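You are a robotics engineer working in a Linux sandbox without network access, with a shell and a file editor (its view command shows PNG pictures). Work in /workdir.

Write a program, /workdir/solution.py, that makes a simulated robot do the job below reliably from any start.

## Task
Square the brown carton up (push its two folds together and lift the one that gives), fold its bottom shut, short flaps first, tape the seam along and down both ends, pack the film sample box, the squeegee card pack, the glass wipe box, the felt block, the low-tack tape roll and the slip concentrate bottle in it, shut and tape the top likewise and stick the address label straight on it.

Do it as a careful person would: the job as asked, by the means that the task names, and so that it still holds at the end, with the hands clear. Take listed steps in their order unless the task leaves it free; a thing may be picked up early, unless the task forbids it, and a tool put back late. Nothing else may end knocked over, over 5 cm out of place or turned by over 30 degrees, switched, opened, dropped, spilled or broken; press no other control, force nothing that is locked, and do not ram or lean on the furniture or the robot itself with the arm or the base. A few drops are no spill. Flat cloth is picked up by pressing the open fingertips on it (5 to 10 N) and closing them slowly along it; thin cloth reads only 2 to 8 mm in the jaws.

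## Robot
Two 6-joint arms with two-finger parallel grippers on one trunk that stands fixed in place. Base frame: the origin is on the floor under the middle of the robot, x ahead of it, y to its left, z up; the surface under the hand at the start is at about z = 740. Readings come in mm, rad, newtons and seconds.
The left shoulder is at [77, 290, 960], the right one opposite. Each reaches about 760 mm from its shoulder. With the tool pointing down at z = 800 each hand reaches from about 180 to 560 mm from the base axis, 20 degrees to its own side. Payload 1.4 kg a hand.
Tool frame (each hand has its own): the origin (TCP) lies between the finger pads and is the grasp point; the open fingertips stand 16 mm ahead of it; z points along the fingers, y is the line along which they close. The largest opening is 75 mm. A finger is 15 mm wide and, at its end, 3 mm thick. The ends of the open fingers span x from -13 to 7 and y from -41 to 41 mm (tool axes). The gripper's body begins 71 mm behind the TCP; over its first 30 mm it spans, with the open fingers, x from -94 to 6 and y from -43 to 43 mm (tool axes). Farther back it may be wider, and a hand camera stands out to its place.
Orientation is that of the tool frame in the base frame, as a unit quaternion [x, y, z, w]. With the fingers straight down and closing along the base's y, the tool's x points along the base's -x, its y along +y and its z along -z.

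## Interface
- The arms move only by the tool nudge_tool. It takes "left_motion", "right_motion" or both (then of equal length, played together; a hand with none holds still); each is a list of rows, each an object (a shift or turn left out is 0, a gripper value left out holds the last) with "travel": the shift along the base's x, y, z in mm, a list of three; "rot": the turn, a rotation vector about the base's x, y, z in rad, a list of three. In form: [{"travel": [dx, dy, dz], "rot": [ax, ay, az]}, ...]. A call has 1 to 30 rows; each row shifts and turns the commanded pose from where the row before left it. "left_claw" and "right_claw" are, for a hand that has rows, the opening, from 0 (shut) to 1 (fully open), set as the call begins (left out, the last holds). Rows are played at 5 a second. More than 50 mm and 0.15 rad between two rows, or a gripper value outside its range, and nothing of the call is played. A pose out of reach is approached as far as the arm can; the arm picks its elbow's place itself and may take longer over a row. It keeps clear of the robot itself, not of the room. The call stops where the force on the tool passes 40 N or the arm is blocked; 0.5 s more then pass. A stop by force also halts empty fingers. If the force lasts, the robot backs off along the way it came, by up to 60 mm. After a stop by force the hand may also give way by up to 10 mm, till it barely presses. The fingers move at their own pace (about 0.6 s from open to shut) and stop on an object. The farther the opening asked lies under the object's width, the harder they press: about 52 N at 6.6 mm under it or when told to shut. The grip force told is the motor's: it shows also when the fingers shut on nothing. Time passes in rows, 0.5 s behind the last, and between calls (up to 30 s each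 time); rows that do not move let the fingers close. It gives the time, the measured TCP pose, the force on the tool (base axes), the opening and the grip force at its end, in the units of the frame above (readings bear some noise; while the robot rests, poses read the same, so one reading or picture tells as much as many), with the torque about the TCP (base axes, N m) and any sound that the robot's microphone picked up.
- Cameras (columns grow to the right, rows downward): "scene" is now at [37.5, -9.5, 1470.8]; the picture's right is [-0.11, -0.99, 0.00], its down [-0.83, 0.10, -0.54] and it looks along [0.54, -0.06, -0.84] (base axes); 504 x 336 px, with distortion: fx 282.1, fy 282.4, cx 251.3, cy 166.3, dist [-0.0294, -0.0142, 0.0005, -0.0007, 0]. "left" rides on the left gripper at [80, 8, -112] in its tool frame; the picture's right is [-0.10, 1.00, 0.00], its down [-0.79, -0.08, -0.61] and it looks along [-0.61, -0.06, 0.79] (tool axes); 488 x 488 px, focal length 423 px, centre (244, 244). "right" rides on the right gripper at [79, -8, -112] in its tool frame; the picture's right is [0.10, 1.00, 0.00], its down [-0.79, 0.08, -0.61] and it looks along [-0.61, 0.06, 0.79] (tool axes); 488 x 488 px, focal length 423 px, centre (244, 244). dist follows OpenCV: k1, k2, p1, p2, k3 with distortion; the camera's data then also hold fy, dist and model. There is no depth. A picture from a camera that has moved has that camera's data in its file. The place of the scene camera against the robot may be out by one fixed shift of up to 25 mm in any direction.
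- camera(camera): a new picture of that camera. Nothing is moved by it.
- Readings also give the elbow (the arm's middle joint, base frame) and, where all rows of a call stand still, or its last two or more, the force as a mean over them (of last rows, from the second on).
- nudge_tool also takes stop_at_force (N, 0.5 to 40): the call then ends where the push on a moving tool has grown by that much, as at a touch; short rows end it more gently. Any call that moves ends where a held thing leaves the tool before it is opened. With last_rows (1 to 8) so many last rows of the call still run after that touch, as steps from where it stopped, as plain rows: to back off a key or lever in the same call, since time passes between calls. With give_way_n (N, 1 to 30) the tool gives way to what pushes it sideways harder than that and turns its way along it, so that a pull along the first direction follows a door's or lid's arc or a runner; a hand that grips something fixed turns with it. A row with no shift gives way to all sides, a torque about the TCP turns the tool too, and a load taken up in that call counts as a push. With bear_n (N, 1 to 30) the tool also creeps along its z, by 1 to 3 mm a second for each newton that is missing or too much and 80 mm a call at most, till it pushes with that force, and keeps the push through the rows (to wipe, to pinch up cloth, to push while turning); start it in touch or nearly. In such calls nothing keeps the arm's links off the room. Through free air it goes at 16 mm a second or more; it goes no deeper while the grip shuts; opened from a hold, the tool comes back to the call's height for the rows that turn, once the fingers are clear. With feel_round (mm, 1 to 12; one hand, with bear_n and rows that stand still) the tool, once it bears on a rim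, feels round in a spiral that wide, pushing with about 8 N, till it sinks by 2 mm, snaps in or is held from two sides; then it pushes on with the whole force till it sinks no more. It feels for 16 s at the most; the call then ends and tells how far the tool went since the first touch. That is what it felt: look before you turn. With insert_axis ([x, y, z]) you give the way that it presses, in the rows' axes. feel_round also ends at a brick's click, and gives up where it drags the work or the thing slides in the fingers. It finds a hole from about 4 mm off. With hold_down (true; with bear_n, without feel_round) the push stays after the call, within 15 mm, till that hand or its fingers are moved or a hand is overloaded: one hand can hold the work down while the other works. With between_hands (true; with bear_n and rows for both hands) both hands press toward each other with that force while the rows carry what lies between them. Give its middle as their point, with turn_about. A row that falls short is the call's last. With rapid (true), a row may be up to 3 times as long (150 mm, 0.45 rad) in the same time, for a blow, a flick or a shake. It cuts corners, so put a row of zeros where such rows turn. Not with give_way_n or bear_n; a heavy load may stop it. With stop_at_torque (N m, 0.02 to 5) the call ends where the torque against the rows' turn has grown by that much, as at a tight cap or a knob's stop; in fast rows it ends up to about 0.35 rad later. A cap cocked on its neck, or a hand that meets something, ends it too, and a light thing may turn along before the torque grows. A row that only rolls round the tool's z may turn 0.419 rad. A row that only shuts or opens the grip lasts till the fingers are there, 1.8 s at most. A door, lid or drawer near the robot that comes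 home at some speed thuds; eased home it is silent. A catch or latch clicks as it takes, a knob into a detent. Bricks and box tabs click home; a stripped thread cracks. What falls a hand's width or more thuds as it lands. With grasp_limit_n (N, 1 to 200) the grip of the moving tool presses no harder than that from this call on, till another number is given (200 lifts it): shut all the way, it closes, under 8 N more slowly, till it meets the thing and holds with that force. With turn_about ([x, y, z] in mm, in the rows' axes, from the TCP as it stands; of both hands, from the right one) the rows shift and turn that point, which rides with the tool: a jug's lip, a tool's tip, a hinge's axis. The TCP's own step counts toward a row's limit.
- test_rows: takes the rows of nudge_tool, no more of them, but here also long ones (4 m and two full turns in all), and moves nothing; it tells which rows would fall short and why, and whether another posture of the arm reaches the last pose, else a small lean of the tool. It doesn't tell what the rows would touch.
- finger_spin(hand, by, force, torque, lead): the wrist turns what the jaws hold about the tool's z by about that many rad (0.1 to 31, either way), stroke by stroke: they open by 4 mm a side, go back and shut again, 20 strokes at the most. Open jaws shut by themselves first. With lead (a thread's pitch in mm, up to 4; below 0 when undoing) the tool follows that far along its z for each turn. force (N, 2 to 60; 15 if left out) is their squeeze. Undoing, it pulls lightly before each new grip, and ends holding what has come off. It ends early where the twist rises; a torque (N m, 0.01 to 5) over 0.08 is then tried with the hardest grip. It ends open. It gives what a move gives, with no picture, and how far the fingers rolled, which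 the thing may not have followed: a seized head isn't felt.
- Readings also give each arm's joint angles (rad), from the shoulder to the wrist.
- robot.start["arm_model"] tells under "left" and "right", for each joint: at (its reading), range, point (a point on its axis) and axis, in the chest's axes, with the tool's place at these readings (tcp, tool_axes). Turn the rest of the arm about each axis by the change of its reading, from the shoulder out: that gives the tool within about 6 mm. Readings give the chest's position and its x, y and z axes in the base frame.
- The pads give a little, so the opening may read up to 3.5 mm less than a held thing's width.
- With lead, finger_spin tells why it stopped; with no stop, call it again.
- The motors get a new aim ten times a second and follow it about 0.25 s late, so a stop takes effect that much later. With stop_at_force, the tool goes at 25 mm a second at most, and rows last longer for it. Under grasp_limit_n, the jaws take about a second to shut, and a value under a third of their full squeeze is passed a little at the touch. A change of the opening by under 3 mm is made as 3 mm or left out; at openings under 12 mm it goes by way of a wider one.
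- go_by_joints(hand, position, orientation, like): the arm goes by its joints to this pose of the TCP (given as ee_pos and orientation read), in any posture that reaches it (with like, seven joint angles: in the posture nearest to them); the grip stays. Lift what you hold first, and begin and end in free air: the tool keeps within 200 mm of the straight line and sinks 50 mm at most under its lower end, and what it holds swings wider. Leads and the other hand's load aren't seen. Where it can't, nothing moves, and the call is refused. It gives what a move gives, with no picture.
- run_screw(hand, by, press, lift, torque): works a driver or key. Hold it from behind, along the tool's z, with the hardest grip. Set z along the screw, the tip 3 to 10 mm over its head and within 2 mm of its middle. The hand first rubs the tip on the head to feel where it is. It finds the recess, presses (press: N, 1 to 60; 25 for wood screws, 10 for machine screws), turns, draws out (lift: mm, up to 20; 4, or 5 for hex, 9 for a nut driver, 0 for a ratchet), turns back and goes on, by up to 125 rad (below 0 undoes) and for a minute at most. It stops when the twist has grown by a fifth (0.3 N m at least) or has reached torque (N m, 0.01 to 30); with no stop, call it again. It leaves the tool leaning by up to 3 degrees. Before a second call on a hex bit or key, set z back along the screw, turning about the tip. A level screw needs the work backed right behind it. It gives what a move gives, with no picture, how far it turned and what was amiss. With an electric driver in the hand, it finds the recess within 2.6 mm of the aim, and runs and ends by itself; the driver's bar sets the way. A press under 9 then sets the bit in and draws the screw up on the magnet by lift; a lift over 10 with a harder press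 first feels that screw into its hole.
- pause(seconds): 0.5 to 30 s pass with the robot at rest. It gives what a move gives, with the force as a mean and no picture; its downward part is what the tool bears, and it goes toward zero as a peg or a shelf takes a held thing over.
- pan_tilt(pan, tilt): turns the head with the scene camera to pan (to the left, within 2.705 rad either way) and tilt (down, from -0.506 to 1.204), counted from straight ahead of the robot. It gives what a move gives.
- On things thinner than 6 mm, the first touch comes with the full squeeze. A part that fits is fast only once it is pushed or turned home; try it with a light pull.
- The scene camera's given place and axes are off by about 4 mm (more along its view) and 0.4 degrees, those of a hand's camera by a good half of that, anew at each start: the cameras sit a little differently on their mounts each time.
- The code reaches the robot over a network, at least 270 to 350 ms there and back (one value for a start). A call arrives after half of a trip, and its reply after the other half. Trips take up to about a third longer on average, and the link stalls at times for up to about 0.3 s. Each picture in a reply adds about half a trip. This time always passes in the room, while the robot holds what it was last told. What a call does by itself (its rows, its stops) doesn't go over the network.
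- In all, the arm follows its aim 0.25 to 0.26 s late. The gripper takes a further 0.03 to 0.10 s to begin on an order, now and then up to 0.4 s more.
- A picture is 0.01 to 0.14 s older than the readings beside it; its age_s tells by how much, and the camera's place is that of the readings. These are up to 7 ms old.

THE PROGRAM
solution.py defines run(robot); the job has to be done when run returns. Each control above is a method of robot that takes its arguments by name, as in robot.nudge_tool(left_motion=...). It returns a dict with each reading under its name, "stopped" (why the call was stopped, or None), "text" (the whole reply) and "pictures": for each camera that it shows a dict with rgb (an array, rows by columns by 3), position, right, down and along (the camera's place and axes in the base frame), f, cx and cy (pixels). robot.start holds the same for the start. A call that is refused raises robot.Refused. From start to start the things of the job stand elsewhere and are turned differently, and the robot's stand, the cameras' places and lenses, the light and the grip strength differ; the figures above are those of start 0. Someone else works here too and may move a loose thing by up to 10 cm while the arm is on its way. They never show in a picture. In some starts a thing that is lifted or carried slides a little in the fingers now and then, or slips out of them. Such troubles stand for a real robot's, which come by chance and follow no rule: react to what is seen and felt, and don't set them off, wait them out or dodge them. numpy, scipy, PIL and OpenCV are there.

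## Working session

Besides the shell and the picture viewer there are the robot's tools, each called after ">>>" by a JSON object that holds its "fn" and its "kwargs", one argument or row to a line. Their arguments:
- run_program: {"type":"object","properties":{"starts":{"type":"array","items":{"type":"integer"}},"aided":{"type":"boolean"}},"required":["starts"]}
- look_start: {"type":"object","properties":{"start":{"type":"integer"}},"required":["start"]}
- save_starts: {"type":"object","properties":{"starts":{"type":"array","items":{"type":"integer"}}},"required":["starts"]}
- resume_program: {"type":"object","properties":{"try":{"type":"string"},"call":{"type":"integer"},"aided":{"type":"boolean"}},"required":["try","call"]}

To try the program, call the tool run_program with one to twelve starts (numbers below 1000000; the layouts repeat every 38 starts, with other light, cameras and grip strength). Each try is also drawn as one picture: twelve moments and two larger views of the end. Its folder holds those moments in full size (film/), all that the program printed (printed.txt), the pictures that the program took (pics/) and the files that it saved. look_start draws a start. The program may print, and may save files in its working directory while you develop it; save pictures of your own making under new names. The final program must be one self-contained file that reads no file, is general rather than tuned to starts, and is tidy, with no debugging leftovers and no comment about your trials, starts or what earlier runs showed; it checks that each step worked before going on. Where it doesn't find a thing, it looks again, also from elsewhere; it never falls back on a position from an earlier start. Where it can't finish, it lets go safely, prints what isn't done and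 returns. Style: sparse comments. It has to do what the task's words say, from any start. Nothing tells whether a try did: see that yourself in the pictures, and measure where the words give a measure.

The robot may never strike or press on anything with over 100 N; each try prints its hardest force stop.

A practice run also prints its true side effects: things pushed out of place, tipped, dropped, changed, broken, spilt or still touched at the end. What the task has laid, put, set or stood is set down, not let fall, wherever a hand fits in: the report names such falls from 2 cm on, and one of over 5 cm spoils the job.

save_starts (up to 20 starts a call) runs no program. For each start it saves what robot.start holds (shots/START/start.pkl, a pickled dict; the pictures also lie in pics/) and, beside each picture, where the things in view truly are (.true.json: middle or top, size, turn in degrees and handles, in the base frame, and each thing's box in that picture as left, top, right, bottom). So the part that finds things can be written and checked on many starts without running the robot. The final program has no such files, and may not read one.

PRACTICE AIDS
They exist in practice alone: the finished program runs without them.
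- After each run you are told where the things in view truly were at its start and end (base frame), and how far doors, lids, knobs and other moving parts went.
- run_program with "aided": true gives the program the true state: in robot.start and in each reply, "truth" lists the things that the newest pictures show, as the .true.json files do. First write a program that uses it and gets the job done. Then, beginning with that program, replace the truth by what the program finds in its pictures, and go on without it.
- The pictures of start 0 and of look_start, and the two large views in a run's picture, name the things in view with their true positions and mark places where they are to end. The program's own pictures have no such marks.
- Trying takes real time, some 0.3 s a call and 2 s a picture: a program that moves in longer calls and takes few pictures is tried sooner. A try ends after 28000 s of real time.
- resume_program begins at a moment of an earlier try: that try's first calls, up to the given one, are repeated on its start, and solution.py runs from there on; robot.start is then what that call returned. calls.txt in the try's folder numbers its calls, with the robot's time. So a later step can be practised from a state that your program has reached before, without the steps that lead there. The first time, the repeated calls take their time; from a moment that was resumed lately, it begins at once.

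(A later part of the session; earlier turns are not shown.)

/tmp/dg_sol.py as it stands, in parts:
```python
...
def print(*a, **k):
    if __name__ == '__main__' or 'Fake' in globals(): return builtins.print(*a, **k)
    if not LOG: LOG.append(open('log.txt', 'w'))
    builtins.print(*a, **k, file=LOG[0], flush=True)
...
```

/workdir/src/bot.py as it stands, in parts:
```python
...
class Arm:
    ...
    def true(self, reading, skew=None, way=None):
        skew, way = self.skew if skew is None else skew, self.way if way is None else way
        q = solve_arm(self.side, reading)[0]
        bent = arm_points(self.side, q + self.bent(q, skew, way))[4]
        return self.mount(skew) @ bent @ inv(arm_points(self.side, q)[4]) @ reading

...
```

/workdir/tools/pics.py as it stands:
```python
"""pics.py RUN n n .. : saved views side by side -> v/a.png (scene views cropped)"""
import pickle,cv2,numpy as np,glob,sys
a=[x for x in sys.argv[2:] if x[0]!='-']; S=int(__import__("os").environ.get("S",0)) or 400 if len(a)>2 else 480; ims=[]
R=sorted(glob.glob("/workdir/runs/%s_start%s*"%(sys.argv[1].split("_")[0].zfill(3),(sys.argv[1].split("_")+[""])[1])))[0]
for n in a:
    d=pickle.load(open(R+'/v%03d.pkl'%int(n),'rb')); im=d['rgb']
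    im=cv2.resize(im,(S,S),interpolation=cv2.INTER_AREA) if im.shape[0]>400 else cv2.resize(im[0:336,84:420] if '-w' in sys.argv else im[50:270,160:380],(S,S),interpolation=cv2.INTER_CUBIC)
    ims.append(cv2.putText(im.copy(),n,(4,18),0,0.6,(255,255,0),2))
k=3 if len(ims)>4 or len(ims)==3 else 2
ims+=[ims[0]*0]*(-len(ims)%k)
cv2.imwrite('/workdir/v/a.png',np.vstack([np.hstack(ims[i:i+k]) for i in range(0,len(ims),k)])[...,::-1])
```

```bash
cd /workdir; cat src/label.py src/plan.py
```

```text
# ---------------------------------------------------------------- labelling

LABEL, LABEL_LEVEL, BITE = vec(114, 76), TABLE + 75.5, 15.0
BITTEN = pose((BITE - LABEL[0] / 2, 0, 0))


def hanging(along=0.0, across=0.0, turn=0.0, droop=0.16):
    """Points round the label's edge in the tool's frame, as it hangs from the fingers."""
    free = LABEL[0] - BITE
    edge = [(x, y, 0) for x in np.linspace(0, free, 12) for y in (-38, 38)] + [(free, y, 0) for y in range(-30, 31, 10)]
    x, y, _ = apply(level(along, across, turn, 0), edge).T
    t = np.clip(x / free, 1e-3, None)
    sag = droop * t * t * (6 - 4 * t + t * t) / 3
    return apply(inv(label_grip(0)) @ BITTEN, np.c_[x - 0.55 * free * sag ** 2 / t, y, -free * sag])


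def label_grip(pitch):
    """The tool in the label's frame (x from its free end to its rear), fingers above and below it."""
    return BITTEN @ pointed((0, 0, 0), leaning(0, rad(90 - pitch), math.pi / 2))


class Labelling:
    def label_lies(self, L):
        self.label = L
        self.bot.solids['feeder'] = [block(L, (-33, -60, -75), (85, 60, 0))]

    def find_label(self):
        before = place_of(self.label)
        x = self.confirm('right', 'label', lambda x: label_shape(level(*x, LABEL_LEVEL)), paper, before, (5, 5, 0.04))
        if x is not None:
            self.label_lies(level(*x, LABEL_LEVEL))
        return x is not None and norm((x - before) * (1, 1, 100)) < 12

    def label_takes(self):
        for pitch in (22, 30, 36):
            T = self.label @ label_grip(pitch)
            poses = [T, T @ pose((0, 0, -45)), shifted(T, 85 * EZ - 50 * self.label[:3, 0])]
            yield self.bot.merit('right', poses, skip=['arm', 'fingers'], opening=26) - 0.3 * abs(pitch - 30), pitch

    def label_goals(self):
        """Places along the seam, as seen from the carton, where the label can be laid."""
        for side, turn in itertools.product((1, -1), (0, math.pi)):
            goal = self.seam('top') @ pose((0, side * 29, 0), rot(EZ, turn))
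            T = shifted(goal @ label_grip(35), 3 * EZ)
            poses = [T, shifted(T, -35 * goal[:3, 0]), shifted(T, 80 * EZ)]
            yield self.bot.merit('right', poses, skip=['arm', 'fingers', 'load'], opening=12) + 8 + side, inv(self.box.pose) @ goal

    def label_stations(self):
        here = place_of(self.box.pose)
        for spot in [here] + [vec(x, y, rad(a)) for x in (410, 440, 470, 500) for y in (-70, -40, -10, 20) for a in (150, 162)]:
            change = np.r_[spot[:2] - here[:2], wrap(spot[2] - here[2], math.pi)]
            with self.supposing(self.box.moved(shifted(turned(self.box.pose, EZ, change[2]), (*change[:2], 0)))):
                score = min(*[max(o[0] for o in ways) for ways in (self.label_takes(), self.label_goals())], self.standing_room(self.box, 20), 18)
            yield score - 0.03 * norm(change * (1, 1, 150)), spot

    def take_label(self):
        """Pinch the label's free end and peel it off the feeder."""
        b = self.bot
        grip = label_grip(*self.choose(self.label_takes(), 'take the label', -8))
        self.alone('right', self.label @ grip @ pose((0, 0, -45)), claw={'right': 26})
        b.settle('right')
        if not self.find_label():
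            return
        T, along = self.label @ grip, self.label[:3, 0]
        b.move(right=shifted(T, -22 * along), speed=50)
        b.settle('right')
        b.move(right=T, speed=40)
        b.move(claw={'right': 0}, rest=4)
        b.move(right=[shifted(T, up * EZ - back * along) for back, up in ((3, 12), (12, 30), (30, 55), (50, 85))], speed=25)
        b.arm['right'].holds = np.c_[hanging(), np.full(len(hanging()), 12)]

    def held_label(self):
        """Look at the label in the fingers and at the carton under it; gives the label's shift and turn in them, or None."""
        T = self.bot.at('right')
        points = apply(T, hanging()[[8, 9, 22, 23]])
        facing = unit(cross(points[2] - points[0], points[1] - points[0]))
        try:
            view = self.vantage('left', points, ['load'], facing=facing * np.sign(facing[2]))
        except Trouble:
            print('The label cannot be viewed in the fingers; it is laid as it was taken.')
            return np.eye(4)
        own = ndimage.binary_fill_holes(cv2.morphologyEx(view.white(), cv2.MORPH_CLOSE, np.ones((11, 11))) > 0.5)
        depth = ndimage.distance_transform_edt(~own) - ndimage.distance_transform_edt(own)
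        guess, spread = vec(0, 0, 0, 0.16, 0, 0, 0), vec(5, 5, 0.12, 0.15, 2, 2, 2)

        def edge(x):
            return apply(T, hanging(*x[:4])) + x[4:]

        def miss(x):
            off, shown = (ndimage.map_coordinates(image, view.project(edge(x)).T[::-1], order=1, mode='nearest') for image in (depth, view.open))
            return np.r_[off * shown, (x - guess) / spread]
        fits = [least_squares(miss, guess + np.r_[0, 0, turn, 0, 0, 0, 0], loss='soft_l1', x_scale=spread, max_nfev=30) for turn in (0, -0.25, 0.25)]
        x = min(fits, key=lambda f: f.cost).x
        patch = view.paint([edge(x)])
        found = (patch * own * view.open).sum() > 0.5 * (patch * view.open).sum()
        print('   held label v%d' % self.shots, x[:4] * (1, 1, 57, 57), (patch * own * view.open).sum() / (patch * view.open).sum(), [round(f.cost) for f in fits]) #DEV
        view.open *= 1 - view.paint([edge(x)], 6)
        self.survey(reach=60, view=view)
        return BITTEN @ level(*x[:3], 0) @ inv(BITTEN) if found else None

    def stick_label(self):
        """Lay the label in the fingers on the carton, its far end first."""
        b = self.bot
        spot, = self.choose(self.label_goals(), 'lay the label', -8)
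        goal = self.box.pose @ spot

        def lowered(height, pitch=32):
            return shifted(goal @ label_grip(pitch), (height + 3) * EZ + 0.56 * height ** 2 / (LABEL[0] - BITE) * goal[:3, 0])
        flattest = max((14, 20, 26, 32), key=lambda pitch: min(b.merit('right', [lowered(85, pitch)], opening=0), 8) - 0.1 * pitch)
        self.alone('right', lowered(85, flattest))
        b.settle('right')
        slip = self.held_label()
        if slip is None:
            return b.arm['right'].release()
        goal = self.box.pose @ spot @ inv(slip)
        self.together(left=self.aside('left'), right=lowered(85))
        if self.stirred(15):
            return None
        b.settle('right')
        b.arm['right'].release()
        b.move(right=[lowered(z) for z in (70, 52, 35, 20, 8, 3)], speed=25, rest=3)
        b.most_rows = 10
        b.move(right=lowered(6), claw={'right': 12}, rest=4)
        b.move(right=shifted(lowered(6), -32 * goal[:3, 0]), speed=20)
        return b.move(right=shifted(lowered(6), 45 * EZ - 30 * goal[:3, 0]), speed=80)

    def laid_label(self):
        """Where the label lies on the carton, or None."""
        self.retire()
        self.resurvey([self.box])
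        view, S = self.look('scene'), self.seam('top')
        return spot_label(view, view.paint([apply(S, [(x, y, 0) for x in (-125, 125) for y in (-90, 90)])]), S[2, 3])

    def dab_label(self, L):
        b = self.bot

        def options():
            for h, veer, lean, roll in itertools.product(SIDES, (0, 180), (10, 25, 40), (180, 0)):
                R = leaning(rad(veer), rad(lean), rad(roll))
                poses = [L @ pointed((x, 0, z), R) for x in (-50, 50) for z in (0, 35)]
                yield b.merit(h, poses, skip=['arm', 'fingers'], opening=38) - 0.1 * lean, h, veer, lean, R
        h, _, _, R = self.choose(options(), 'press the label on')
        self.alone(h, L @ pointed((50, 0, 35), R), claw={h: 38})
        if self.stirred(15):
            return False
        for x in np.linspace(50, -50, 8):
            b.move(**{h: L @ pointed((x, 0, 12), R)}, speed=60, least=2)
            b.move(**{h: L @ pointed((x, 0, 0), R)}, press={h: -7 * EZ}, least=3, rest=1)
            b.move(**{h: L @ pointed((x, 0, 12), R)}, press={h: np.zeros(3)}, least=2)
        b.move(**{h: L @ pointed((-50, 0, 45), R)})
        return True

    def put_label(self):
        for _ in range(8):
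            if len(self.bot.arm['right'].holds):
                self.stick_label()
                continue
            L = self.laid_label()
            if L is None:
                self.bring(*self.choose(self.label_stations(), 'label the carton', -8), 14)
                self.take_label()
            elif self.dab_label(L):
                askew = abs(deg(wrap(heading_of(L[:3, 0]) - heading_of(self.box.pose[:3, 0]), math.pi)))
                print('   label at', apply(inv(self.seam('top')), L[:3, 3]), askew) #DEV
                if askew > 8:
                    print('The label is %.0f degrees askew.' % askew)
                return
        raise Trouble('the label is not on the carton')


# ---------------------------------------------------------------- laying out the work

def standing(x, y, yaw, end):
    """The square carton on the table with one end up; with the top up its bottom is shut."""
    box = Carton(level(x, y, yaw) @ pose(R=rot(EY, math.pi * (end == 'bottom'))), math.pi / 2)
    box.flaps.update({(wall, 'bottom'): math.pi / 2 * (end == 'top') for wall in RIM})
    return box.settled()


def lazy_best(rough, exact, most=60):
    """The best of (bound, item) options by a costly score that never exceeds the bound."""
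    best = (-1e3, None)
    for bound, item in sorted(rough, key=lambda o: -o[0])[:most]:
        if bound > best[0]:
            best = max(best, (exact(bound, item), item), key=rating)
    return best


class Planning:
    @contextlib.contextmanager
    def supposing(self, box, without=(), gun=False):
        """Plan as if the carton stood elsewhere and the named things were gone, or the gun in the hand."""
        b, arm = self.bot, self.bot.arm['right']
        kept = self.box, b.solids, arm.holds
        self.box, arm.holds = box, gun_balls(WORK_GRIP) if gun else arm.holds
        b.solids = {**{name: group for name, group in b.solids.items() if name not in without}, 'carton': box.solids()}
        try:
            yield
        finally:
            self.box, b.solids, arm.holds = kept

    def on_table(self, points):
        return min((points[:, :2] - np.maximum(self.bounds[0], (200, -900))).min(), (self.bounds[1] - points[:, :2]).min()) - 10

    def standing_room(self, box, overhang):
        points = beads(box.solids(), 50)[:, :3]
        fixed = [solid for name in ('poster', 'feeder') for solid in self.bot.solids.get(name, [])]
        return min(distances(points, fixed).min() - 25, self.on_table(points) + overhang, 25)

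    def choose_spots(self):
        """Choose where the carton is to stand for folding and taping, and where for packing."""
        b, loose = self.bot, ['gun'] + [good.name for good in self.goods]

        def toll(spot):
            return 0.07 * norm((spot - (425, -85, rad(138))) * (1, 1, 250))

        def roughly(spot):
            with self.supposing(standing(*spot, 'top'), loose, gun=True):
                room = b.merit('right', self.tape_path(self.seam('top')), skip=['arm', 'carton'], opening=22)
                return min(room, self.standing_room(self.box, 40), 18) - toll(spot), spot

        def thoroughly(bound, spot):
            with self.supposing(standing(*spot, 'top'), loose, gun=True):
                S = self.seam('top')
                room = min(max(way[0] for way in self.side_hold(S)) + 8, b.merit('left', [self.seam_hold(S, 80)], skip=['arm', 'carton']))
            with self.supposing(standing(*spot, 'top'), loose):
                for wall in SHORT if room > -10 else []:
                    room = min(room, max(way[0] for way in self.soles(wall, 'top', SIDES, [0])) + 14)
            return min(bound, room - toll(spot))
        spots = [vec(x, y, rad(a)) for x in range(405, 526, 20) for y in range(-145, 40, 20) for a in (126, 132, 138, 144, 151)]
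        self.tape_spot, = self.choose([lazy_best(map(roughly, spots), thoroughly)], 'tape the carton here', -15)

        def packing():
            for reach, bearing in itertools.product((413, 435, 455), np.radians(range(-44, -14, 3))):
                spot = vec(60 + reach * math.cos(bearing), 300 + reach * math.sin(bearing), bearing + math.pi)
                room = min(self.standing_room(standing(*spot, 'top'), 75), 15)
                yield room - 0.3 * abs(deg(bearing) + 39) - 0.15 * max(0, spot[1] + 430 - self.bounds[1, 1]) - 0.05 * (reach - 413), spot
        self.pack_spot, = self.choose(packing(), 'pack the carton here', -40)
        self.flat_goal = self.flat_spot(loose[1:])
        print('   spots', self.flat_goal * (1, 1, 57.3), self.tape_spot * (1, 1, 57.3), self.pack_spot * (1, 1, 57.3)) #DEV

    def work_zone(self):
        """Balls that fill the room which the carton and the hands have yet to sweep."""
        boxes, stations, balls = [standing(*self.pack_spot, 'top')], [self.tape_spot], []
        if self.box.shear < rad(70):
            here, F = place_of(self.box.pose), self.ground(lying(*self.flat_goal).pose)
            boxes += [lying(*(here + t * self.flat_change(self.flat_goal))) for t in np.linspace(0, 1, 5)] + [lying_on(F, a) for a in (90, 140)]
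            stations.append(F[:3, 3])
            for h, T in (('left', prop(8, 25)), ('left', prop(8, 40)), ('left', shifted(prop(8, 40), (-35, 0, 12))), ('right', raiser(16, 2))):
                balls.append(placed(F @ T, hand_balls(h, 0)))
        if 'top' not in self.done and self.upper_end() != 'top':
            boxes += [standing(*(self.tape_spot + t * (self.pack_spot - self.tape_spot)), 'top') for t in (0.3, 0.6)]
            balls.append([(*spot[:2], TABLE + 50, 160) for spot in np.linspace(stations[0], stations[-1], 4)])
        return np.concatenate(balls + [beads(box.solids(), 30) for box in boxes])

    def off_work(self, solids):
        return (distances(self.zone[:, :3], solids) - self.zone[:, 3]).min() - 12

    def within_reach(self, good):
        """Whether the left hand could get at a good with the carton standing ready to be packed, and no worse than now."""
        with self.without_goods():
            graspable = self.best_grip(good)[0] > -4
            with self.supposing(standing(*self.pack_spot, 'top')):
                return self.best_grip(good)[0] > -3 or not graspable and any(way[0] > -1 for way in self.drags(good))

    def clear_table(self):
        """Move those goods aside that lie in the carton's way, or that the left hand could not get at later."""
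        failed, fine = collections.Counter(), set()
        for _ in range(24):
            self.zone, amiss = self.work_zone(), []
            for good in self.waiting():
                if failed[good.name] < 3 and good.pose.tobytes() not in fine:
                    if self.off_work([good.solid()]) > 0 and self.within_reach(good):
                        fine.add(good.pose.tobytes())
                    else:
                        amiss.append((min(self.best_grip(good)[0], 0) + 0.02 * good.pose[1, 3] - 100 * failed[good.name], good))
            if not amiss:
                return
            good = max(amiss, key=rating)[1]
            print('   clearing', good.name, good.pose[:2, 3]) #DEV
            try:
                if failed[good.name] == 1:
                    self.drag(good, aside=True)
                else:
                    self.shift_good(good)
            except Trouble as why:
                print('   clearing failed:', why) #DEV
                self.hands_off()
                self.take_stock()
                failed[good.name] += 1
```

```bash
cd /workdir; grep -n -i -E "blocked|TROUBLE|left its track|choose hold" runs/081_start97/log.txt | cut -c1-260 | head -20; echo; grep -n -B6 -A8 -m1 "blocked" runs/081_start97/log.txt | cut -c1-260
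```

```text
153:   choose hold the carton [17.5, 0, 120, 55, 180]
346:   choose hold the carton [24.4, -30, 120, 55, 180]
347:   >> [1406.0] stopped in row 4 (left hand): the arm was blocked (hand on something outside); the commanded pose is now the measured one
354:fold and tape the top: the roller has left its track
355:CK trouble 1417s call +658 cpu 124
395:   choose hold the carton [24.4, -30, 120, 55, 180]
396:   >> [1550.2] stopped in row 4 (left hand): the arm was blocked (hand on something outside); the commanded pose is now the measured one
401:fold and tape the top: the roller has left its track
402:CK trouble 1561s call +724 cpu 128
453:   choose hold the carton [19.2, 0, 120, 55, 180]
483:CK trouble 1819s call +848 cpu 138

341-  roll (8, 12) [ 8. -1. 13.] F [-1. -4.  7.] box 408,-80,792 yaw-38
342-   >> [1391.0] heard: rip, rip, rip
343-  roll (60, 12) [63. -1. 13.] F [ 0.  5. 13.] box 408,-80,792 yaw-38
344-   >> [1395.5] heard: rip, rip
345-  roll (102, 12) [101.   0.  12.] F [ 3.  7. 14.] box 408,-80,792 yaw-38
346-   choose hold the carton [24.4, -30, 120, 55, 180]
347:   >> [1406.0] stopped in row 4 (left hand): the arm was blocked (hand on something outside); the commanded pose is now the measured one
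348-CK side 1406s call +653 cpu 124
349-   INHAND [1407.5] red tape [ 55. -20. -10.] -> [ 53. -16.  -9.] w21.8
350-  roll (103, 12) [106.  -1.  12.] F [ 0. -0. -0.] box 408,-80,792 yaw-38
351-  roll (127.5, -16) [130.  -2. -14.] F [ 0.  1. -1.] box 408,-80,792 yaw-38
352-   >> [1416.8] heard: rip
353-  miss [-20.  12.   6.]
354-fold and tape the top: the roller has left its track
355-CK trouble 1417s call +658 cpu 124
```

```bash
cd /workdir; grep -n -i -E "wipe" runs/081_start72/log.txt | cut -c1-220 | head -30; echo; sed -n 1,60p runs/081_start72/log.txt | cut -c1-200
```

```text
265:   choose reach the glass wipe box [-0.1, 'left', 48, 180]
275:   choose reach the glass wipe box [-0.1, 'left', 48, -120]
279:   choose reach the glass wipe box [-0.5, 'left', 60, 180]
281:   choose reach the glass wipe box [-0.2, 'left', 60, 120]
291:   choose reach the glass wipe box [-0.3, 'left', 48, 120]
301:   choose reach the glass wipe box [-0.5, 'left', 60, -120]
311:   seek glass wipe box [683.   97.9]
314:   seek glass wipe box [604. 100.]
317:   seek glass wipe box [ 604. -100.]
320:   seek glass wipe box [604. 300.]
323:   seek glass wipe box [384. 100.]
326:   seek glass wipe box [ 384. -100.]
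329:   seek glass wipe box [384. 300.]
332:   seek glass wipe box [ 604. -300.]
335:   seek glass wipe box [604. 500.]
338:   seek glass wipe box [ 384. -300.]
341:   seek glass wipe box [384. 500.]
344:   seek glass wipe box [ 604. -500.]
347:   seek glass wipe box [ 384. -500.]
350:glass wipe box: the glass wipe box is nowhere to be seen
360:   choose reach the glass wipe box [-0.1, 'left', 48, 180]
362:   choose reach the glass wipe box [-1.2, 'left', 60, 180]
372:   choose reach the glass wipe box [-0.2, 'left', 35, -120]
385:   choose reach the glass wipe box [0.0, 'left', 35, 180]
395:   choose reach the glass wipe box [-0.2, 'left', 15, 180]
405:   seek glass wipe box [560.1 115.5]
408:   seek glass wipe box [604. 100.]
411:   seek glass wipe box [384. 100.]
414:   seek glass wipe box [604. 300.]
417:   seek glass wipe box [ 604. -100.]

   poster [763.79, -60.15, 0.05, 0.52, 423.33, 304.89]
cal [1, 2, 3, 3, 3, 4, 3, 2, 2, 3, 1, 1, 3, 3, 2, 3, 2, 2, 1, 4, 3] [ 8.4 -6.7 -2. ] 1
gauge [ 3.5 -0.2] 0.1715793630360927
   poster [770.02, -67.0, 0.05, 0.52, 422.2, 304.07]
   stock v29 glass 1.72 [703 103] err [-2. -1.] 0
   stock v29 low-t 1.86 [397 120] err [-1. -1.] 0
   stock v29 squee 1.85 [527 151] err [-1. -0.] -0
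   stock v29 film  1.81 [632 263] err [-2.  0.] 0
   stock v29 felt  1.80 [363 237] err [-0. -2.] 0
   stock v29 slip  1.60 [620 125] err [5. 0.] 0
CK look round 94s call +54 cpu 11
   choose tape the carton here [14.4]
   choose pack the carton here [14.7]
   flat spot 21.54353425540923 [ 449.  -132.9   -1.7] [ 449.  -132.9   -1.7]
   spots [ 449.  -132.9  -94.9] [425. -85. 138.] [385.4  45.7 142. ]
CK plan the work 94s call +54 cpu 26
   clearing squeegee card pack [527.1 150.7]
   shift squeegee card pack (20, 0, 7) [527.1 150.7] -> [529.4 324.6]
   confirm v30 0.94 0.97 [528. 152. 749.]
   gripped w52.7 125s box 445,-132,746 yaw-95 z1.00,-0.09,0.00 sh2  | l e-2,0,-2 F1,0,-1 r e-2,1,-1 F0,0,-1 
   clearing slip concentrate bottle [620.5 124.9]
   shift slip concentrate bottle (32, 0, np.float64(23.666666666666668)) [620.5 124.9] -> [401.6 348. ]
   confirm v31 0.74 0.96 [616. 127. 783.]
   gripped w33.0 147s box 445,-132,746 yaw-95 z1.00,-0.09,0.00 sh2  | l e-1,-1,0 F0,-1,0 r e-2,1,-1 F0,0,-1 
   clearing low-tack tape roll [396.9 119.6]
   shift low-tack tape roll (0, 0, 7) [396.9 119.6] -> [507.  445.2]
   confirm v32 0.94 0.99 [398. 121. 750.]
   gripped w50.7 168s box 445,-132,746 yaw-95 z1.00,-0.09,0.00 sh2  | l e-1,1,-2 F0,0,-1 r e-3,1,-1 F0,0,-1 
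CK make room 180s call +91 cpu 29
survey v33 182s 0.95 1.00 54 at 449,-132,746 y-94 sh2 | err [0 0 0] r[0 0 0] sh0
   lift 197s box 446,-130,759 yaw-96 z1.00,-0.10,0.00 sh12  | l e3,0,-1 F2,22,-1 r e-2,-3,2 F-3,-24,1 
   arc 199s box 446,-126,772 yaw-96 z1.00,-0.10,0.00 sh23  | l e4,0,0 F1,12,1 r e-2,-2,-1 F-1,-13,2 
   arc 201s box 447,-115,792 yaw-96 z1.00,-0.10,0.00 sh40  | l e4,-1,0 F1,5,1 r e-3,-6,1 F-1,-7,2 
   arc 204s box 451,-83,815 yaw-96 z1.00,-0.10,0.00 sh71  | l e5,-1,1 F1,3,2 r e-3,-6,10 F-1,-4,5 
   arc 206s box 453,-58,820 yaw-96 z1.00,-0.10,0.00 sh91 Lt2 | l e5,-1,1 F0,2,2 r e-3,-6,14 F0,-3,6 
survey v34 211s 0.95 0.99 90 at 451,-119,786 y-95 sh35 | err [ 1 -1  0] r[-1  0  0] sh0
survey v34 211s 0.56 0.95 11 at 448,-132,746 y-95 sh2 | err [ -2 -14 -41] r[-1  0  0] sh-33
survey v34 211s 0.95 0.99 90 at 451,-119,786 y-95 sh35 | err [ 1 -1  0] r[-1  0  0] sh0
survey v34 211s 0.95 0.99 90 at 451,-119,786 y-95 sh35 | err [ 1 -1  0] r[-1  0  0] sh0
survey v35 216s 0.96 1.00 92 at 451,-120,786 y-95 sh35 | err [ 1 -1  0] r[-1  0  0] sh-0
   fork 225s box 445,-111,797 yaw-95 z0.99,-0.09,0.07 sh42  | l e4,-1,2 F1,7,1 r e-2,2,2 F-1,-8,3 
   fork 227s box 444,-94,811 yaw-95 z0.99,-0.10,0.07 sh59  | l e4,-1,2 F1,5,1 r e-5,5,4 F-1,-5,4 
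   fork 230s box 447,-75,819 yaw-96 z0.99,-0.11,-0.00 sh81  | l e2,-5,1 F0,3,0 r e-4,6,4 F-1,-4,4 
   >> [232.7] stopped in row 9 (right hand): the held thing left the tool; the commanded pose is now the measured one
   fork 234s box 450,-42,818 yaw-97 z0.99,-0.12,-0.00 sh107 Lt5 | l e2,-6,1 F0,2,0 r e-3,7,0 F0,-1,8 
   alone 238s box 450,-37,813 yaw-97 z0.99,-0.13,0.00 sh110  | l e0,-1,-2 F0,0,-1 r e-1,7,-1 F1,2,7 
   most 242s box 457,-2,796 yaw-97 z0.99,-0.12,-0.00 sh135  | l e0,0,-2 F0,0,-1 r e-1,-7,10 F-2,-4,10 
survey v36 249s 0.86 0.99 78 at 446,-82,818 y-95 sh87 | err [1 1 0] r[0 0 0] sh-1
survey v36 249s 0.71 0.97 61 at 446,-82,817 y-94 sh82 | err [ 1  1 -1] r[0 0 1] sh-6
survey v36 249s 0.86 0.99 78 at 446,-82,818 y-95 sh87 | err [1 1 0] r[0 0 0] sh-1
survey v36 249s 0.78 0.98 64 at 446,-92,818 y-95 sh94 | err [ 0 -9  0] r[0 0 0] sh7
CK square the carton up 249s call +126 cpu 32
   choose stand the carton up [17.1, 'left', 25, 30, 0]
survey v37 257s 0.84 0.98 59 at 447,-82,818 y-95 sh86 | err [2 1 0] r[0 0 0] sh-1
   pinched w2.7 265s box 436,-83,826 yaw-95 z0.99,-0.08,-0.11 sh87 Bb-16 | l e2,-6,8 F0,0,1 r e-2,0,-3 F0,-1,-3 
   path 270s box 405,-94,894 yaw-42 z0.06,0.11,-0.99 sh86 Bb-6 | l e-1,-1,3 F0,0,0 r e-2,0,-3 F0,-1,-3 
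   down 272s box 413,-86,868 yaw-43 sh84  | l e-1,-7,2 F-1,-1,0 r e-2,0,-3 F0,-1,-3 
   open 274s box 412,-84,866 yaw-43 sh84 Bb-3 | l e-2,-4,-2 F0,-1,0 r e-2,1,-3 F0,-1,-3 
survey v38 276s 0.94 0.98 101 at 417,-85,866 y-42 sh84 | err [ 1 -1  0] r[0 0 0] sh1
survey v38 276s 0.41 0.85 1 at 492,-105,818 y-118 sh84 | err [ 76 -20 -48] r[ 15 -94 -59] sh1
```

```bash
cd /workdir; sed -n 255,312p runs/081_start72/log.txt | cut -c1-200; grep -n "CK" runs/081_start72/log.txt | cut -c1-100; ls runs/081_start72/*.pkl | grep ck_
```

```text
survey v76 820s 0.95 0.99 85 at 474,-81,818 y-60 sh89 | err [0 0 0] r[0 0 0] sh-0
   choose stand the carton up [20.4, 'left', 25, 15, -40]
survey v77 833s 0.96 0.99 60 at 474,-81,818 y-60 sh89 | err [0 0 0] r[0 0 0] sh-0
   pinched w2.7 841s box 462,-83,826 yaw-59 z-0.85,-0.50,0.18 sh90 Fb90 Lb89 Ft-11 | l e2,4,11 F-2,2,2 r e0,-2,-3 F0,-1,-2 
   path 846s box 365,32,813 yaw-38 z-0.05,-0.09,0.99 sh90 Fb90 Lb89 Ft-5 | l e-4,1,-2 F0,0,-1 r e-1,-2,-3 F0,-1,-3 
   down 849s box 377,39,792 yaw-38 sh90 Fb90 Lb89 | l e-5,-5,2 F-1,-1,1 r e-1,-2,-3 F0,-1,-3 
   open 850s box 377,39,792 yaw-38 sh90 Fb90 Lb89 Ft-2 | l e-5,-3,-1 F0,-1,0 r e-1,-2,-3 F0,-1,-3 
survey v78 852s 0.87 0.99 105 at 379,39,794 y-38 sh89 | err [-1  0  2] r[0 0 0] sh-0
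survey v78 852s 0.07 0.58 -46 at 477,-33,818 y-69 sh89 | err [ 97 -72  26] r[ 54 -73 -24] sh-0
CK turn it over 852s call +419 cpu 64
   choose reach the glass wipe box [-0.1, 'left', 48, 180]
   confirm v79 0.51 0.97 [700. 105. 754.]
survey v81 863s 0.88 0.99 106 at 379,39,794 y-38 sh89 | err [-1  0  1] r[1 0 0] sh-0
   poster [770.32, -67.02, 0.05, 0.52, 422.31, 303.93]
   stock v81 glass 1.71 [702 103] err [-3. -1.] -1
   stock v81 low-t 1.86 [506 446] err [-2. -1.] 0
   stock v81 squee 1.75 [528 324] err [-2. -1.] 1
   stock v81 film  1.81 [632 263] err [-2.  0.] 0
   stock v81 felt  1.76 [363 237] err [-1. -2.] -2
   stock v81 slip  1.57 [402 349] err [-0. -0.] 0
   choose reach the glass wipe box [-0.1, 'left', 48, -120]
   confirm v82 0.76 0.97 [703. 106. 754.]
   dragged 881s box 377,39,792 yaw-38 sh90 Bb90 Fb90 Rb92 Ft-2 | l e-14,6,-26 F1,0,2 r e-2,-2,-4 F0,-1,-3 
   confirm v83 0.59 0.94 [711.  57. 754.]
   choose reach the glass wipe box [-0.5, 'left', 60, 180]
   confirm v84 0.61 0.99 [723.  64. 754.]
   choose reach the glass wipe box [-0.2, 'left', 60, 120]
   confirm v85 0.19 0.96 [766. 102. 754.]
survey v87 896s 0.88 0.99 107 at 379,39,794 y-38 sh89 | err [-1  0  1] r[1 0 0] sh-0
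   poster [770.58, -67.1, 0.05, 0.52, 422.49, 303.83]
   stock v87 glass 1.56 [683  98] err [15.  2.] -4
   stock v87 low-t 1.86 [506 446] err [-2. -1.] 0
   stock v87 squee 1.74 [528 324] err [-2. -0.] 1
   stock v87 film  1.81 [632 263] err [-2.  0.] 0
   stock v87 felt  1.77 [363 237] err [-1. -2.] -2
   stock v87 slip  1.56 [402 349] err [-0. -0.] 0
   choose reach the glass wipe box [-0.3, 'left', 48, 120]
   confirm v88 0.50 0.95 [698.  99. 754.]
survey v90 910s 0.88 0.99 107 at 379,39,794 y-38 sh89 | err [-1  0  1] r[1 0 0] sh-0
   poster [770.59, -67.11, 0.05, 0.52, 422.49, 303.82]
   stock v90 glass 1.56 [683  98] err [15.  2.] -4
   stock v90 low-t 1.86 [506 446] err [-2. -1.] 0
   stock v90 squee 1.75 [528 324] err [-2. -0.] 1
   stock v90 film  1.80 [632 263] err [-2.  0.] 0
   stock v90 felt  1.78 [362 237] err [-1. -2.] -2
   stock v90 slip  1.56 [402 349] err [-0. -0.] 0
   choose reach the glass wipe box [-0.5, 'left', 60, -120]
   confirm v91 0.36 0.63 [676.  99. 754.]
survey v93 923s 0.88 0.99 106 at 380,39,794 y-38 sh89 | err [-1  0  1] r[1 0 0] sh-0
   poster [770.59, -67.1, 0.05, 0.52, 422.49, 303.82]
   stock v93 glass 1.58 [683  98] err [16.  2.] -4
   stock v93 low-t 1.86 [506 447] err [-2. -1.] 0
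   stock v93 squee 1.76 [528 324] err [-2. -1.] 1
   stock v93 film  1.82 [632 263] err [-2.  0.] 0
   stock v93 felt  1.75 [363 237] err [-1. -2.] -0
   stock v93 slip  1.55 [402 349] err [-0.  0.] 0
   seek glass wipe box [683.   97.9]
   choose look from close by [32.5, 508, 0.9]
11:CK look round 94s call +54 cpu 11
16:CK plan the work 94s call +54 cpu 26
29:CK make room 180s call +91 cpu 29
52:CK square the carton up 249s call +126 cpu 32
61:CK stand it bottom up 276s call +138 cpu 34
63:CK shut bottom 282s call +140 cpu 35
71:CK shut bottom 311s call +154 cpu 36
78:CK shut bottom 348s call +165 cpu 37
86:CK shut bottom 380s call +179 cpu 39
104:CK shut bottom 462s call +213 cpu 43
113:CK gun bottom 506s call +239 cpu 44
120:CK held 528s call +252 cpu 46
132:CK trouble 539s call +259 cpu 46
147:CK shut bottom 550s call +267 cpu 48
151:CK gun bottom 571s call +278 cpu 48
158:CK held 590s call +289 cpu 49
168:CK trouble 607s call +300 cpu 49
182:CK shut bottom 632s call +313 cpu 52
186:CK gun bottom 652s call +324 cpu 52
193:CK held 671s call +335 cpu 53
220:CK side 732s call +365 cpu 54
231:CK down 747s call +372 cpu 54
239:CK fold and tape the bottom 786s call +388 cpu 55
264:CK turn it over 852s call +419 cpu 64
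351:CK trouble 1048s call +491 cpu 83
475:CK trouble 1296s call +600 cpu 108
533:CK trouble 1447s call +652 cpu 127
610:CK trouble 1649s call +718 cpu 152
runs/081_start72/ck_1048.2_-0.834_380.5_trouble.pkl
runs/081_start72/ck_1296.1_0.852_207.1_trouble.pkl
runs/081_start72/ck_1447.4_-0.843_317.4_trouble.pkl
runs/081_start72/ck_1649.3_-0.824_370.8_trouble.pkl
runs/081_start72/ck_179.6_-0.323_206.6_make-room.pkl
runs/081_start72/ck_248.8_0.002_429.0_square-the-carton-up.pkl
runs/081_start72/ck_276.1_0.649_207.1_stand-it-bottom-up.pkl
runs/081_start72/ck_282.3_-0.827_206.9_shut-bottom.pkl
runs/081_start72/ck_311.2_-0.831_209.7_shut-bottom.pkl
runs/081_start72/ck_348.1_-0.833_212.3_shut-bottom.pkl
runs/081_start72/ck_379.8_-0.833_210.0_shut-bottom.pkl
runs/081_start72/ck_462.4_-0.827_208.3_shut-bottom.pkl
runs/081_start72/ck_506.1_-0.831_406.0_gun-bottom.pkl
runs/081_start72/ck_527.7_0.824_622.4_held.pkl
runs/081_start72/ck_539.2_0.822_634.2_trouble.pkl
runs/081_start72/ck_549.9_-0.834_207.4_shut-bottom.pkl
runs/081_start72/ck_570.8_-0.838_446.8_gun-bottom.pkl
runs/081_start72/ck_589.5_0.827_627.8_held.pkl
runs/081_start72/ck_607.1_0.827_597.1_trouble.pkl
runs/081_start72/ck_631.8_-0.838_209.9_shut-bottom.pkl
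runs/081_start72/ck_652.3_-0.840_464.5_gun-bottom.pkl
runs/081_start72/ck_671.3_0.819_619.7_held.pkl
runs/081_start72/ck_732.4_0.457_312.0_side.pkl
runs/081_start72/ck_746.8_0.457_266.9_down.pkl
runs/081_start72/ck_786.2_-0.838_209.5_fold-and-tape-the-bottom.pkl
runs/081_start72/ck_852.3_0.450_208.4_turn-it-over.pkl
runs/081_start72/ck_94.2_-0.831_208.0_look-round.pkl
runs/081_start72/ck_94.2_-0.831_208.0_plan-the-work.pkl
```

```bash
cd /workdir; cat src/sight.py
```

```text
# ---------------------------------------------------------------- looking

def camera_mount(h):
    s = SIGN[h]
    x, z = unit((-0.10 * s, 1, 0)), unit((-0.61, -0.06 * s, 0.79))
    x = unit(x - z * (x @ z))
    return pose((80, 8 * s, -112), np.column_stack([x, cross(z, x), z]))


def peering(h, target, R, distance):
    """The tool pose with axes R from which the hand's camera sees a target above the fingers."""
    mount = camera_mount(h)
    return pointed(target, R, mount[:3, 3] + distance * unit(mount[:3, :3] @ (0, -0.2, 1)))


def finger_clouds(opening):
    side = [(6, 18, 4), (-7, 18, 4), (10, -8, 8), (11, -40, 26), (-50, -44, 22), (11, -66, 38), (-94, -66, 38)]
    fingers = [[(x, s * (opening / 2 + k * thick - 1), z) for x, z, thick in side for k in (0, 1)] for s in (1, -1)]
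    return fingers + [list(itertools.product((-94, 9), (-70, 70), (-65, -72)))]


def scene_pose(given, error):
    return shifted(given @ pose(R=small(error)[:3, :3]), error[:3])


SCENE_SPREAD = np.r_[13, 12, 9, np.radians([0.25] * 3)]
JITTER = np.r_[0.3, 0.3, 0.3, np.radians([0.1] * 3)]


class Sighting:
    """How the flat carton lay before a camera, and how well that is known."""

    def __init__(self, view, B, reach):
        own = brown(view)
        start = search(view, own, lambda x: flat_carton(lying(*x).pose), [place_of(B) + (0, 0, a) for a in (0, -0.07, 0.07)], reach)[0]
        B = lying(*start).pose
        x, share, spread = fit(view, own, lambda x: flat_carton(B @ small(x)), np.zeros(6), (20, 20, 20, 0.08, 0.08, 0.08), (12, 6, 3, 1.5, 1.0))
        self.relative = inv(view.pose) @ B @ small(x)
        self.good = share > 0.7 and cover(view, own, flat_carton(B @ small(x))) > 0.9
        carried = slopes(lambda d: twist(inv(self.relative) @ small(d) @ self.relative), np.zeros(6), 1e-3 * JITTER)[1] * JITTER
        self.weight = np.linalg.inv(np.linalg.cholesky(6 * spread + carried @ carried.T))
        self.camera = None
        self.share = share #DEV

    def miss(self, camera, B):
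        return self.weight @ twist(inv(self.relative) @ inv(camera) @ B)


class Looking:
    def look(self, name, skip=()):
        """A new view, from where its camera truly is and with the robot's own parts left out."""
        b = self.bot
        reply = b.robot.camera(camera=name)
        b.last = {**b.last, **reply}
        view = View(reply['pictures'][name])
        view.given = view.pose
        if name in SIDES:
            view.pose = b.at(name) @ inv(b.reading(name)) @ view.given @ small(b.arm[name].skew[16:])
            view.open *= 1 - view.paint([apply(b.at(name), cloud) for cloud in finger_clouds(b.width(name))], 7)
        else:
            view.pose = scene_pose(view.given, self.scene_error)
        for h in SIDES:
            if h != name:
                centres, radii = b.arm[h].balls(b.posture(h, b.at(h)), skip=skip)
                view.hide_balls(centres[0], radii + 12)
        if self.bounds is not None:
            view.worktop = over_table(view, self.bounds)
        self.saw(name, view) #DEV
        return view

    def sight_flat(self, name, reach):
        b, view = self.bot, self.look(name)
        seen = Sighting(view, self.box.pose, reach)
        if name in SIDES:
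            reading, way = b.reading(name), b.arm[name].way
            seen.camera = lambda skew: b.arm[name].true(reading, skew, way) @ inv(reading) @ view.given @ small(skew[16:])
        else:
            seen.camera = lambda error: scene_pose(view.given, error)
            if not seen.good:
                raise Trouble('the flat carton is not to be seen clearly')
        return seen

    def adjust(self, sightings):
        """Find the errors of the arms and cameras, and the carton's places, that explain all the sightings."""
        b, n = self.bot, len(SKEW_SPREAD)
        parts = {'left': slice(0, n), 'right': slice(n, 2 * n), 'scene': slice(2 * n, 2 * n + 6)}
        places = 1 + max(k for k, _, _ in sightings)
        x = np.r_[b.arm['left'].skew, b.arm['right'].skew, self.scene_error, np.ravel(self.places)]
        spread = np.r_[SKEW_SPREAD, SKEW_SPREAD, SCENE_SPREAD, (200, 200, 2) * places]
        prior = np.r_[SKEW_USUAL, SKEW_USUAL, np.zeros(6), x[2 * n + 6:]]
        for _ in range(3):
            normal, pull = np.diag(spread ** -2), (prior - x) / spread ** 2
            for k, name, seen in sightings:
                own = np.r_[np.arange(len(x))[parts[name]], 2 * n + 6 + 3 * k + np.arange(3)]
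                miss, J = slopes(lambda y: seen.miss(seen.camera(y[:-3]), lying(*y[-3:]).pose), x[own], 1e-4 * spread[own])
                trust = 1 / (1 + miss @ miss / 40) if sum(other == name for _, other, _ in sightings) > 4 else 1
                normal[np.ix_(own, own)] += trust * J.T @ J
                pull[own] -= trust * J.T @ miss
                seen.left = norm(miss) #DEV
            x = x + np.linalg.solve(normal, pull)
        for h in SIDES:
            arm = b.arm[h]
            q = arm.joints(arm.aim)[0]
            arm.skew = x[parts[h]]
            arm.aim = arm.reached(q)
        self.scene_error, self.places = x[parts['scene']], list(x[2 * n + 6:].reshape(-1, 3))
        self.box = lying(*self.places[-1])
        self.cov = np.linalg.inv(normal) #DEV

    def varied_poses(self, h, target, count):
        """Poses that show a target to the hand's camera, with the joints set as differently as may be."""
        b, rng = self.bot, np.random.default_rng(0)
        poses = [peering(h, target, R, rng.uniform(340, 440)) for R in Rotation.random(2500, rng).as_matrix()
                 if R[2, 2] < 0.1 and (R @ camera_mount(h)[:3, :3] @ (0, -0.2, 1))[2] < -0.62]
        poses = [T for T in poses if solve_arm(h, T)[1] > 0.2 and b.merit(h, [T], 40) > 33]
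        Q = np.array([b.posture(h, T) for T in poses]) * (2, 1.5, 1.5, 1, 1, 0.7)
        chosen = [int(np.argmin(np.linalg.norm(Q - Q.mean(0), axis=1)))]
        while len(chosen) < min(count, len(Q)):
            chosen.append(int(np.argmax(np.linalg.norm(Q[:, None] - Q[chosen], axis=2).min(1))))
        here = b.posture(h) * (2, 1.5, 1.5, 1, 1, 0.7)
        while chosen:
            k = min(chosen, key=lambda k: norm(Q[k] - here))
            chosen.remove(k)
            here = Q[k]
            yield poses[k]

    def find_flat(self):
        place = spot_flat(self.look('scene'))
        if place is None:
            raise Trouble('the flat carton is not to be seen')
        self.box = lying(*place)
        self.bot.solids['carton'] = self.box.solids()

    def calibrate(self):
        """Learn how the arms and cameras differ from their readings by viewing the flat carton from many postures."""
        b = self.bot
        self.places = [place_of(self.box.pose)]
        sightings = [(0, 'scene', self.sight_flat('scene', 10))]
        for h in SIDES * 3:
            if sum(name == h for _, name, _ in sightings) >= 7:
                continue
            kept = len(sightings)
            for T in self.varied_poses(h, self.box.pose[:3, 3], 10):
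                with contextlib.suppress(Trouble):
                    b.travel(**{h: T})
                    seen = self.sight_flat(h, 70)
                    if seen.good:
                        sightings.append((len(self.places) - 1, h, seen))
                        if len(sightings) - kept in (1, 3):
                            self.adjust(sightings)
            b.travel(**{h: self.aside(h)})
            self.find_flat()
            first = next(seen for k, name, seen in sightings if name == 'scene' and k == len(self.places) - 1)
            again = self.sight_flat('scene', 10)
            if abs(twist(inv(first.relative) @ again.relative)[[0, 2, 4]] * (1, 1, 150)).max() > 2.0:
                del sightings[kept:]
                self.places.append(place_of(self.box.pose))
                sightings.append((len(self.places) - 1, 'scene', again))
            self.adjust(sightings)
        if min(sum(name == h for _, name, _ in sightings) for h in SIDES) < 5:
            raise Trouble('the hand cameras do not see the carton')
        self.adjust(sightings)
        self.calibrated(sightings) #DEV

    def match(self, view, box, flaps, reach):
        """Fit a guess at the carton to a view: how well it is borne out, whether that is enough, and the carton."""
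        own, R = brown(view), box.pose[:3, :3]
        k = int(np.argmax(abs(R[2])))
        R = Rotation.from_rotvec(cross(R[:, k] * np.sign(R[2, k]), EZ)).as_matrix() @ R
        upper = [(wall, end) for wall in RIM for end in END if END[end] * R[2, 2] > 0.5 and end not in self.taped
                 and (wall in LONG or min(box.flaps[w, end] for w in LONG) < rad(35))]

        def model(x):
            return box.moved(pose((x[0], x[1], 0), rot(EZ, x[2]) @ R), x[3], zip(upper, x[4:])).settled()

        def shape(x):
            return model(x).prisms()
        guess = np.r_[box.pose[:2, 3], 0, box.shear, [box.flaps[key] for key in upper]]
        spread = np.r_[reach, reach, 0.005 * reach, 1e-3 if self.taped or box.shear < rad(5) else 0.06, [0.05] * len(upper)]
        starts = [guess + np.r_[0, 0, turn, 0, [0] * len(upper)] for turn in (0, -0.1, 0.1, -0.2, 0.2, -0.35, 0.35)[:3 if reach < 50 else 7]]
        fits = [fit(view, own, shape, guess, spread, (3.0, 1.5), start) for start in [guess] + search(view, own, shape, starts, 1.5 * reach)[:2]]
        x = max((f[0] for f in fits), key=lambda x: support(view, own, shape(x)))
        x[4:] = guess[4:]
        if flaps and upper:
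            x[4:] = list(read_flaps(view, own, model(x), upper).values())
        x, share, _ = fit(view, own, shape, np.r_[guess[:3], x[3:]], spread, (2.0, 1.2), x)
        covered, borne = cover(view, own, shape(x)), support(view, own, shape(x))
        x[4:] = x[4:] if flaps else guess[4:]
        self.surveyed(view, model(x), share, covered, borne) #DEV
        return borne, share > 0.55 and covered > (0.62 if self.taped else 0.8), model(x)

    def survey(self, flaps=False, reach=20.0, guesses=None, view=None):
        """Find the carton anew near where it should be, on request with its upper flaps' angles. False if it isn't there."""
        view = view or self.look('scene')
        if 'gun' in self.bot.solids:
            view.open *= 1 - view.paint(corners_of(gun_shape(self.gun)), 2)
        _, found, box = max((self.match(view, box, flaps, reach) for box in guesses or [self.box]), key=rating)
        if found:
            self.box.__dict__.update(box.__dict__)
        self.mind_carton()
        return found

    def vantage(self, h, points, skip=(), distance=340.0, facing=EZ):
        """A view of some points from above and from the side they face, taken with a hand's camera past the other arm and the carton."""
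        b, target = self.bot, np.mean(points, 0)
        centres, radii = b.arm[OTHER[h]].balls(b.posture(OTHER[h]), skip=skip)

        def options():
            for k, R in enumerate(Rotation.random(12000, np.random.default_rng(0)).as_matrix()):
                farther = k % 2
                T = peering(h, target, R, distance + 110 * farther)
                eye = apply(T, camera_mount(h)[:3, 3])
                steep = min(unit(eye - target)[2], unit(eye - target) @ facing + 0.1)
                if steep > 0.48 and solve_arm(h, T)[1] > 0.12:
                    rays = np.linspace(points, [eye] * len(points), 20)[3:].reshape(-1, 3)
                    sight = min((np.linalg.norm(rays[:, None] - centres, axis=-1) - radii).min(), distances(rays, b.solids['carton']).min())
                    room = b.merit(h, [T], 45) - 25
                    yield min(room, sight, 10) + 25 * steep - 5 * farther if room > -8 else -100, k, round(steep, 2), T
        b.travel(**{h: self.choose(options(), 'look from close by', -30)[-1]})
        return self.look(h, skip)

    def mind_carton(self):
        """Have the arms keep off the carton, and on their ways also off all the room that its loose flaps may take."""
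        box, end = self.box, self.upper_end()
        self.bot.solids['carton'] = box.solids()
        corner = vec(LENGTH / 2, WIDTH / 2, 0)
        self.bot.shroud = [block(box.pose, -corner, corner + END[end] * (RIM['front'] + FLAP) * EZ)] if end and end not in self.taped else []

    def inspect(self):
        """With the arms out of the way, find the carton and how its upper flaps stand."""
        self.retire()
        self.resurvey([self.box], True)

    def resurvey(self, guesses, flaps=False):
        """Find the carton after a step that may have left it in one of several ways, the likeliest first."""
        self.box.__dict__.update(guesses[0].__dict__)
        if not self.survey(flaps, 30, guesses):
            self.retire()
            if not self.survey(flaps, 100, guesses) and not self.survey(flaps, 60, self.attitudes()):
                raise Trouble('lost sight of the carton')

    def attitudes(self):
        """Guesses at how an opened carton may rest where the most brown is, with its top as nearly as before as may be."""
        box, view = self.box, self.look('scene')
        solid = cv2.morphologyEx(brown(view) * over_table(view, self.bounds, TABLE + 60), cv2.MORPH_OPEN, np.ones((7, 7)))
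        guesses = [box]
        for blob in blobs(solid, 1500)[:1]:
            for yaw, tip in itertools.product(np.radians(range(0, 180, 36)), (np.eye(3), LYING)):
                ways = [rot(EZ, yaw + half) @ tip @ rot(EY, over) for half in (0, math.pi) for over in (0, math.pi)]
                R = max(ways, key=lambda R: np.trace(R.T @ box.pose[:3, :3]) + 2 * R[:, 2] @ box.pose[:3, 2])
                guesses.append(box.moved(pose(view.on_level(blob, TABLE + 90).mean(0), R)).settled())
        return guesses

    def confirm(self, h, name, shape, colours, guess, spread):
        """Refine a thing's place with a hand's camera. If it isn't there, look for it elsewhere and give None."""
        view = self.look(h)
        own, blur = colours(view), max(1.0, zoom(view, np.concatenate(corners_of(shape(guess))).mean(0)))
        fits = [fit(view, own, shape, start, spread, (5 * blur, 2.5 * blur, blur)) for start in [guess] + search(view, own, shape, [guess], 50)]
        x, share, _ = max(fits, key=lambda f: f[1] + cover(view, own, shape(f[0])))
        self.confirmed(view, shape(x), share, cover(view, own, shape(x))) #DEV
        if share > 0.55 and cover(view, own, shape(x)) > 0.7:
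            return x
        doubts = sum(norm(place - guess[:2]) < 7 for place in self.doubts)
        self.doubts.append(guess[:2])
        if doubts % 3 == 2:
            return guess
        if name in self.take_stock() or doubts:
            self.seek(name, guess[:2])
        return None

    def take_stock(self):
        """With the arms out of the way, find everything that lies on the table; gives the names of the things not seen."""
        b = self.bot
        self.retire()
        view = self.look('scene')
        if self.box.shear < 2 * FLAT_SHEAR:
            self.find_flat()
            self.bounds = table_bounds(view)
        else:
            self.resurvey([self.box])
        b.solids['poster'] = spot_poster(view, self.bounds) or b.solids['poster']
        names = ['label'] * (not len(b.arm['right'].holds)) + ['gun'] * (not b.arm['right'].taken)
        return self.spot(view, names + [good.name for good in self.waiting() if good.name in b.solids or not b.arm['left'].taken])

    def spot(self, view, names):
        """Find loose things in a view; gives the names of those that it does not show."""
        b, found = self.bot, {}
        view.open *= 1 - view.paint(corners_of(self.box.prisms() + [cuboid(*solid) for solid in b.solids['poster']]), 1)
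        if 'label' in names:
            found['label'] = spot_label(view, view.worktop * over_table(view, self.bounds, LABEL_LEVEL), LABEL_LEVEL)
            if found['label'] is not None:
                self.label_lies(found['label'])
        if 'gun' in names:
            found['gun'] = spot_gun(view, over_table(view, self.bounds, GUN_LEVEL))
            if found['gun'] is not None:
                self.gun_lies(found['gun'])
        view.open *= 1 - view.paint([cuboid(*solid).corners() for solid in b.solids.get('gun', [])], 1)
        for good in self.goods:
            if good.name in names:
                found[good.name] = spot_good(view, good, over_table(view, self.bounds, TABLE + good.size[2] / 2))
                self.stocked(good, found[good.name], view) #DEV
                if found[good.name] is not None:
                    self.place_good(good, found[good.name])
        return [name for name in names if found[name] is None]

    def seek(self, name, near):
        """Look for a thing with the hands' cameras, all over the table if need be."""
        grid = [vec(self.bounds[0, 0] + x, y) for x in (110, 330) for y in range(-500, 501, 200)]
        for place in [near] + sorted(grid, key=lambda place: norm(place - near)):
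            h = 'left' if place[1] > -60 else 'right'
            with contextlib.suppress(Trouble):
                self.retire()
                print('   seek', name, place) #DEV
                if not self.spot(self.vantage(h, [vec(*place, TABLE + 20)], distance=400), [name]):
                    return
        raise Trouble('the %s is nowhere to be seen' % name)
```

```bash
cd /workdir; export OMP_NUM_THREADS=1; python3 tools/pics.py 081_72 79 82 83 84 85 87 -w; grep -n "wipe" runs/081_start72/printed.txt | head -3; python3 - <<'E'
import json,glob
for f in glob.glob('shots/34/**/*.true.json',recursive=True)[:3]:
    d=json.load(open(f))
    for t in (d if isinstance(d,list) else d.get('things',[])):
        if 'wipe' in str(t)[:200]: print(f,t)
E
```

```text
3:TROUBLE 1048s glass wipe box the glass wipe box is nowhere to be seen
4:TROUBLE 1296s glass wipe box could not take the glass wipe box
5:TROUBLE 1447s glass wipe box the glass wipe box is nowhere to be seen
shots/34/pics/000_scene.true.json {'name': 'glass wipe box', 'centre': [701.0, 103.0, 754.0], 'size': [70.0, 48.0, 28.0], 'yaw': -76.0, 'tilt': 0, 'foot_top_z': [740.0, 768.0], 'box': [209, 118, 232, 135]}
shots/34/pics/000_right.true.json {'name': 'glass wipe box', 'centre': [701.0, 103.0, 754.0], 'size': [70.0, 48.0, 28.0], 'yaw': -76.0, 'tilt': 0, 'foot_top_z': [740.0, 768.0], 'box': [334, 353, 351, 392]}
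shots/34/pics/000_left.true.json {'name': 'glass wipe box', 'centre': [701.0, 103.0, 754.0], 'size': [70.0, 48.0, 28.0], 'yaw': -76.0, 'tilt': 0, 'foot_top_z': [740.0, 768.0]}
```

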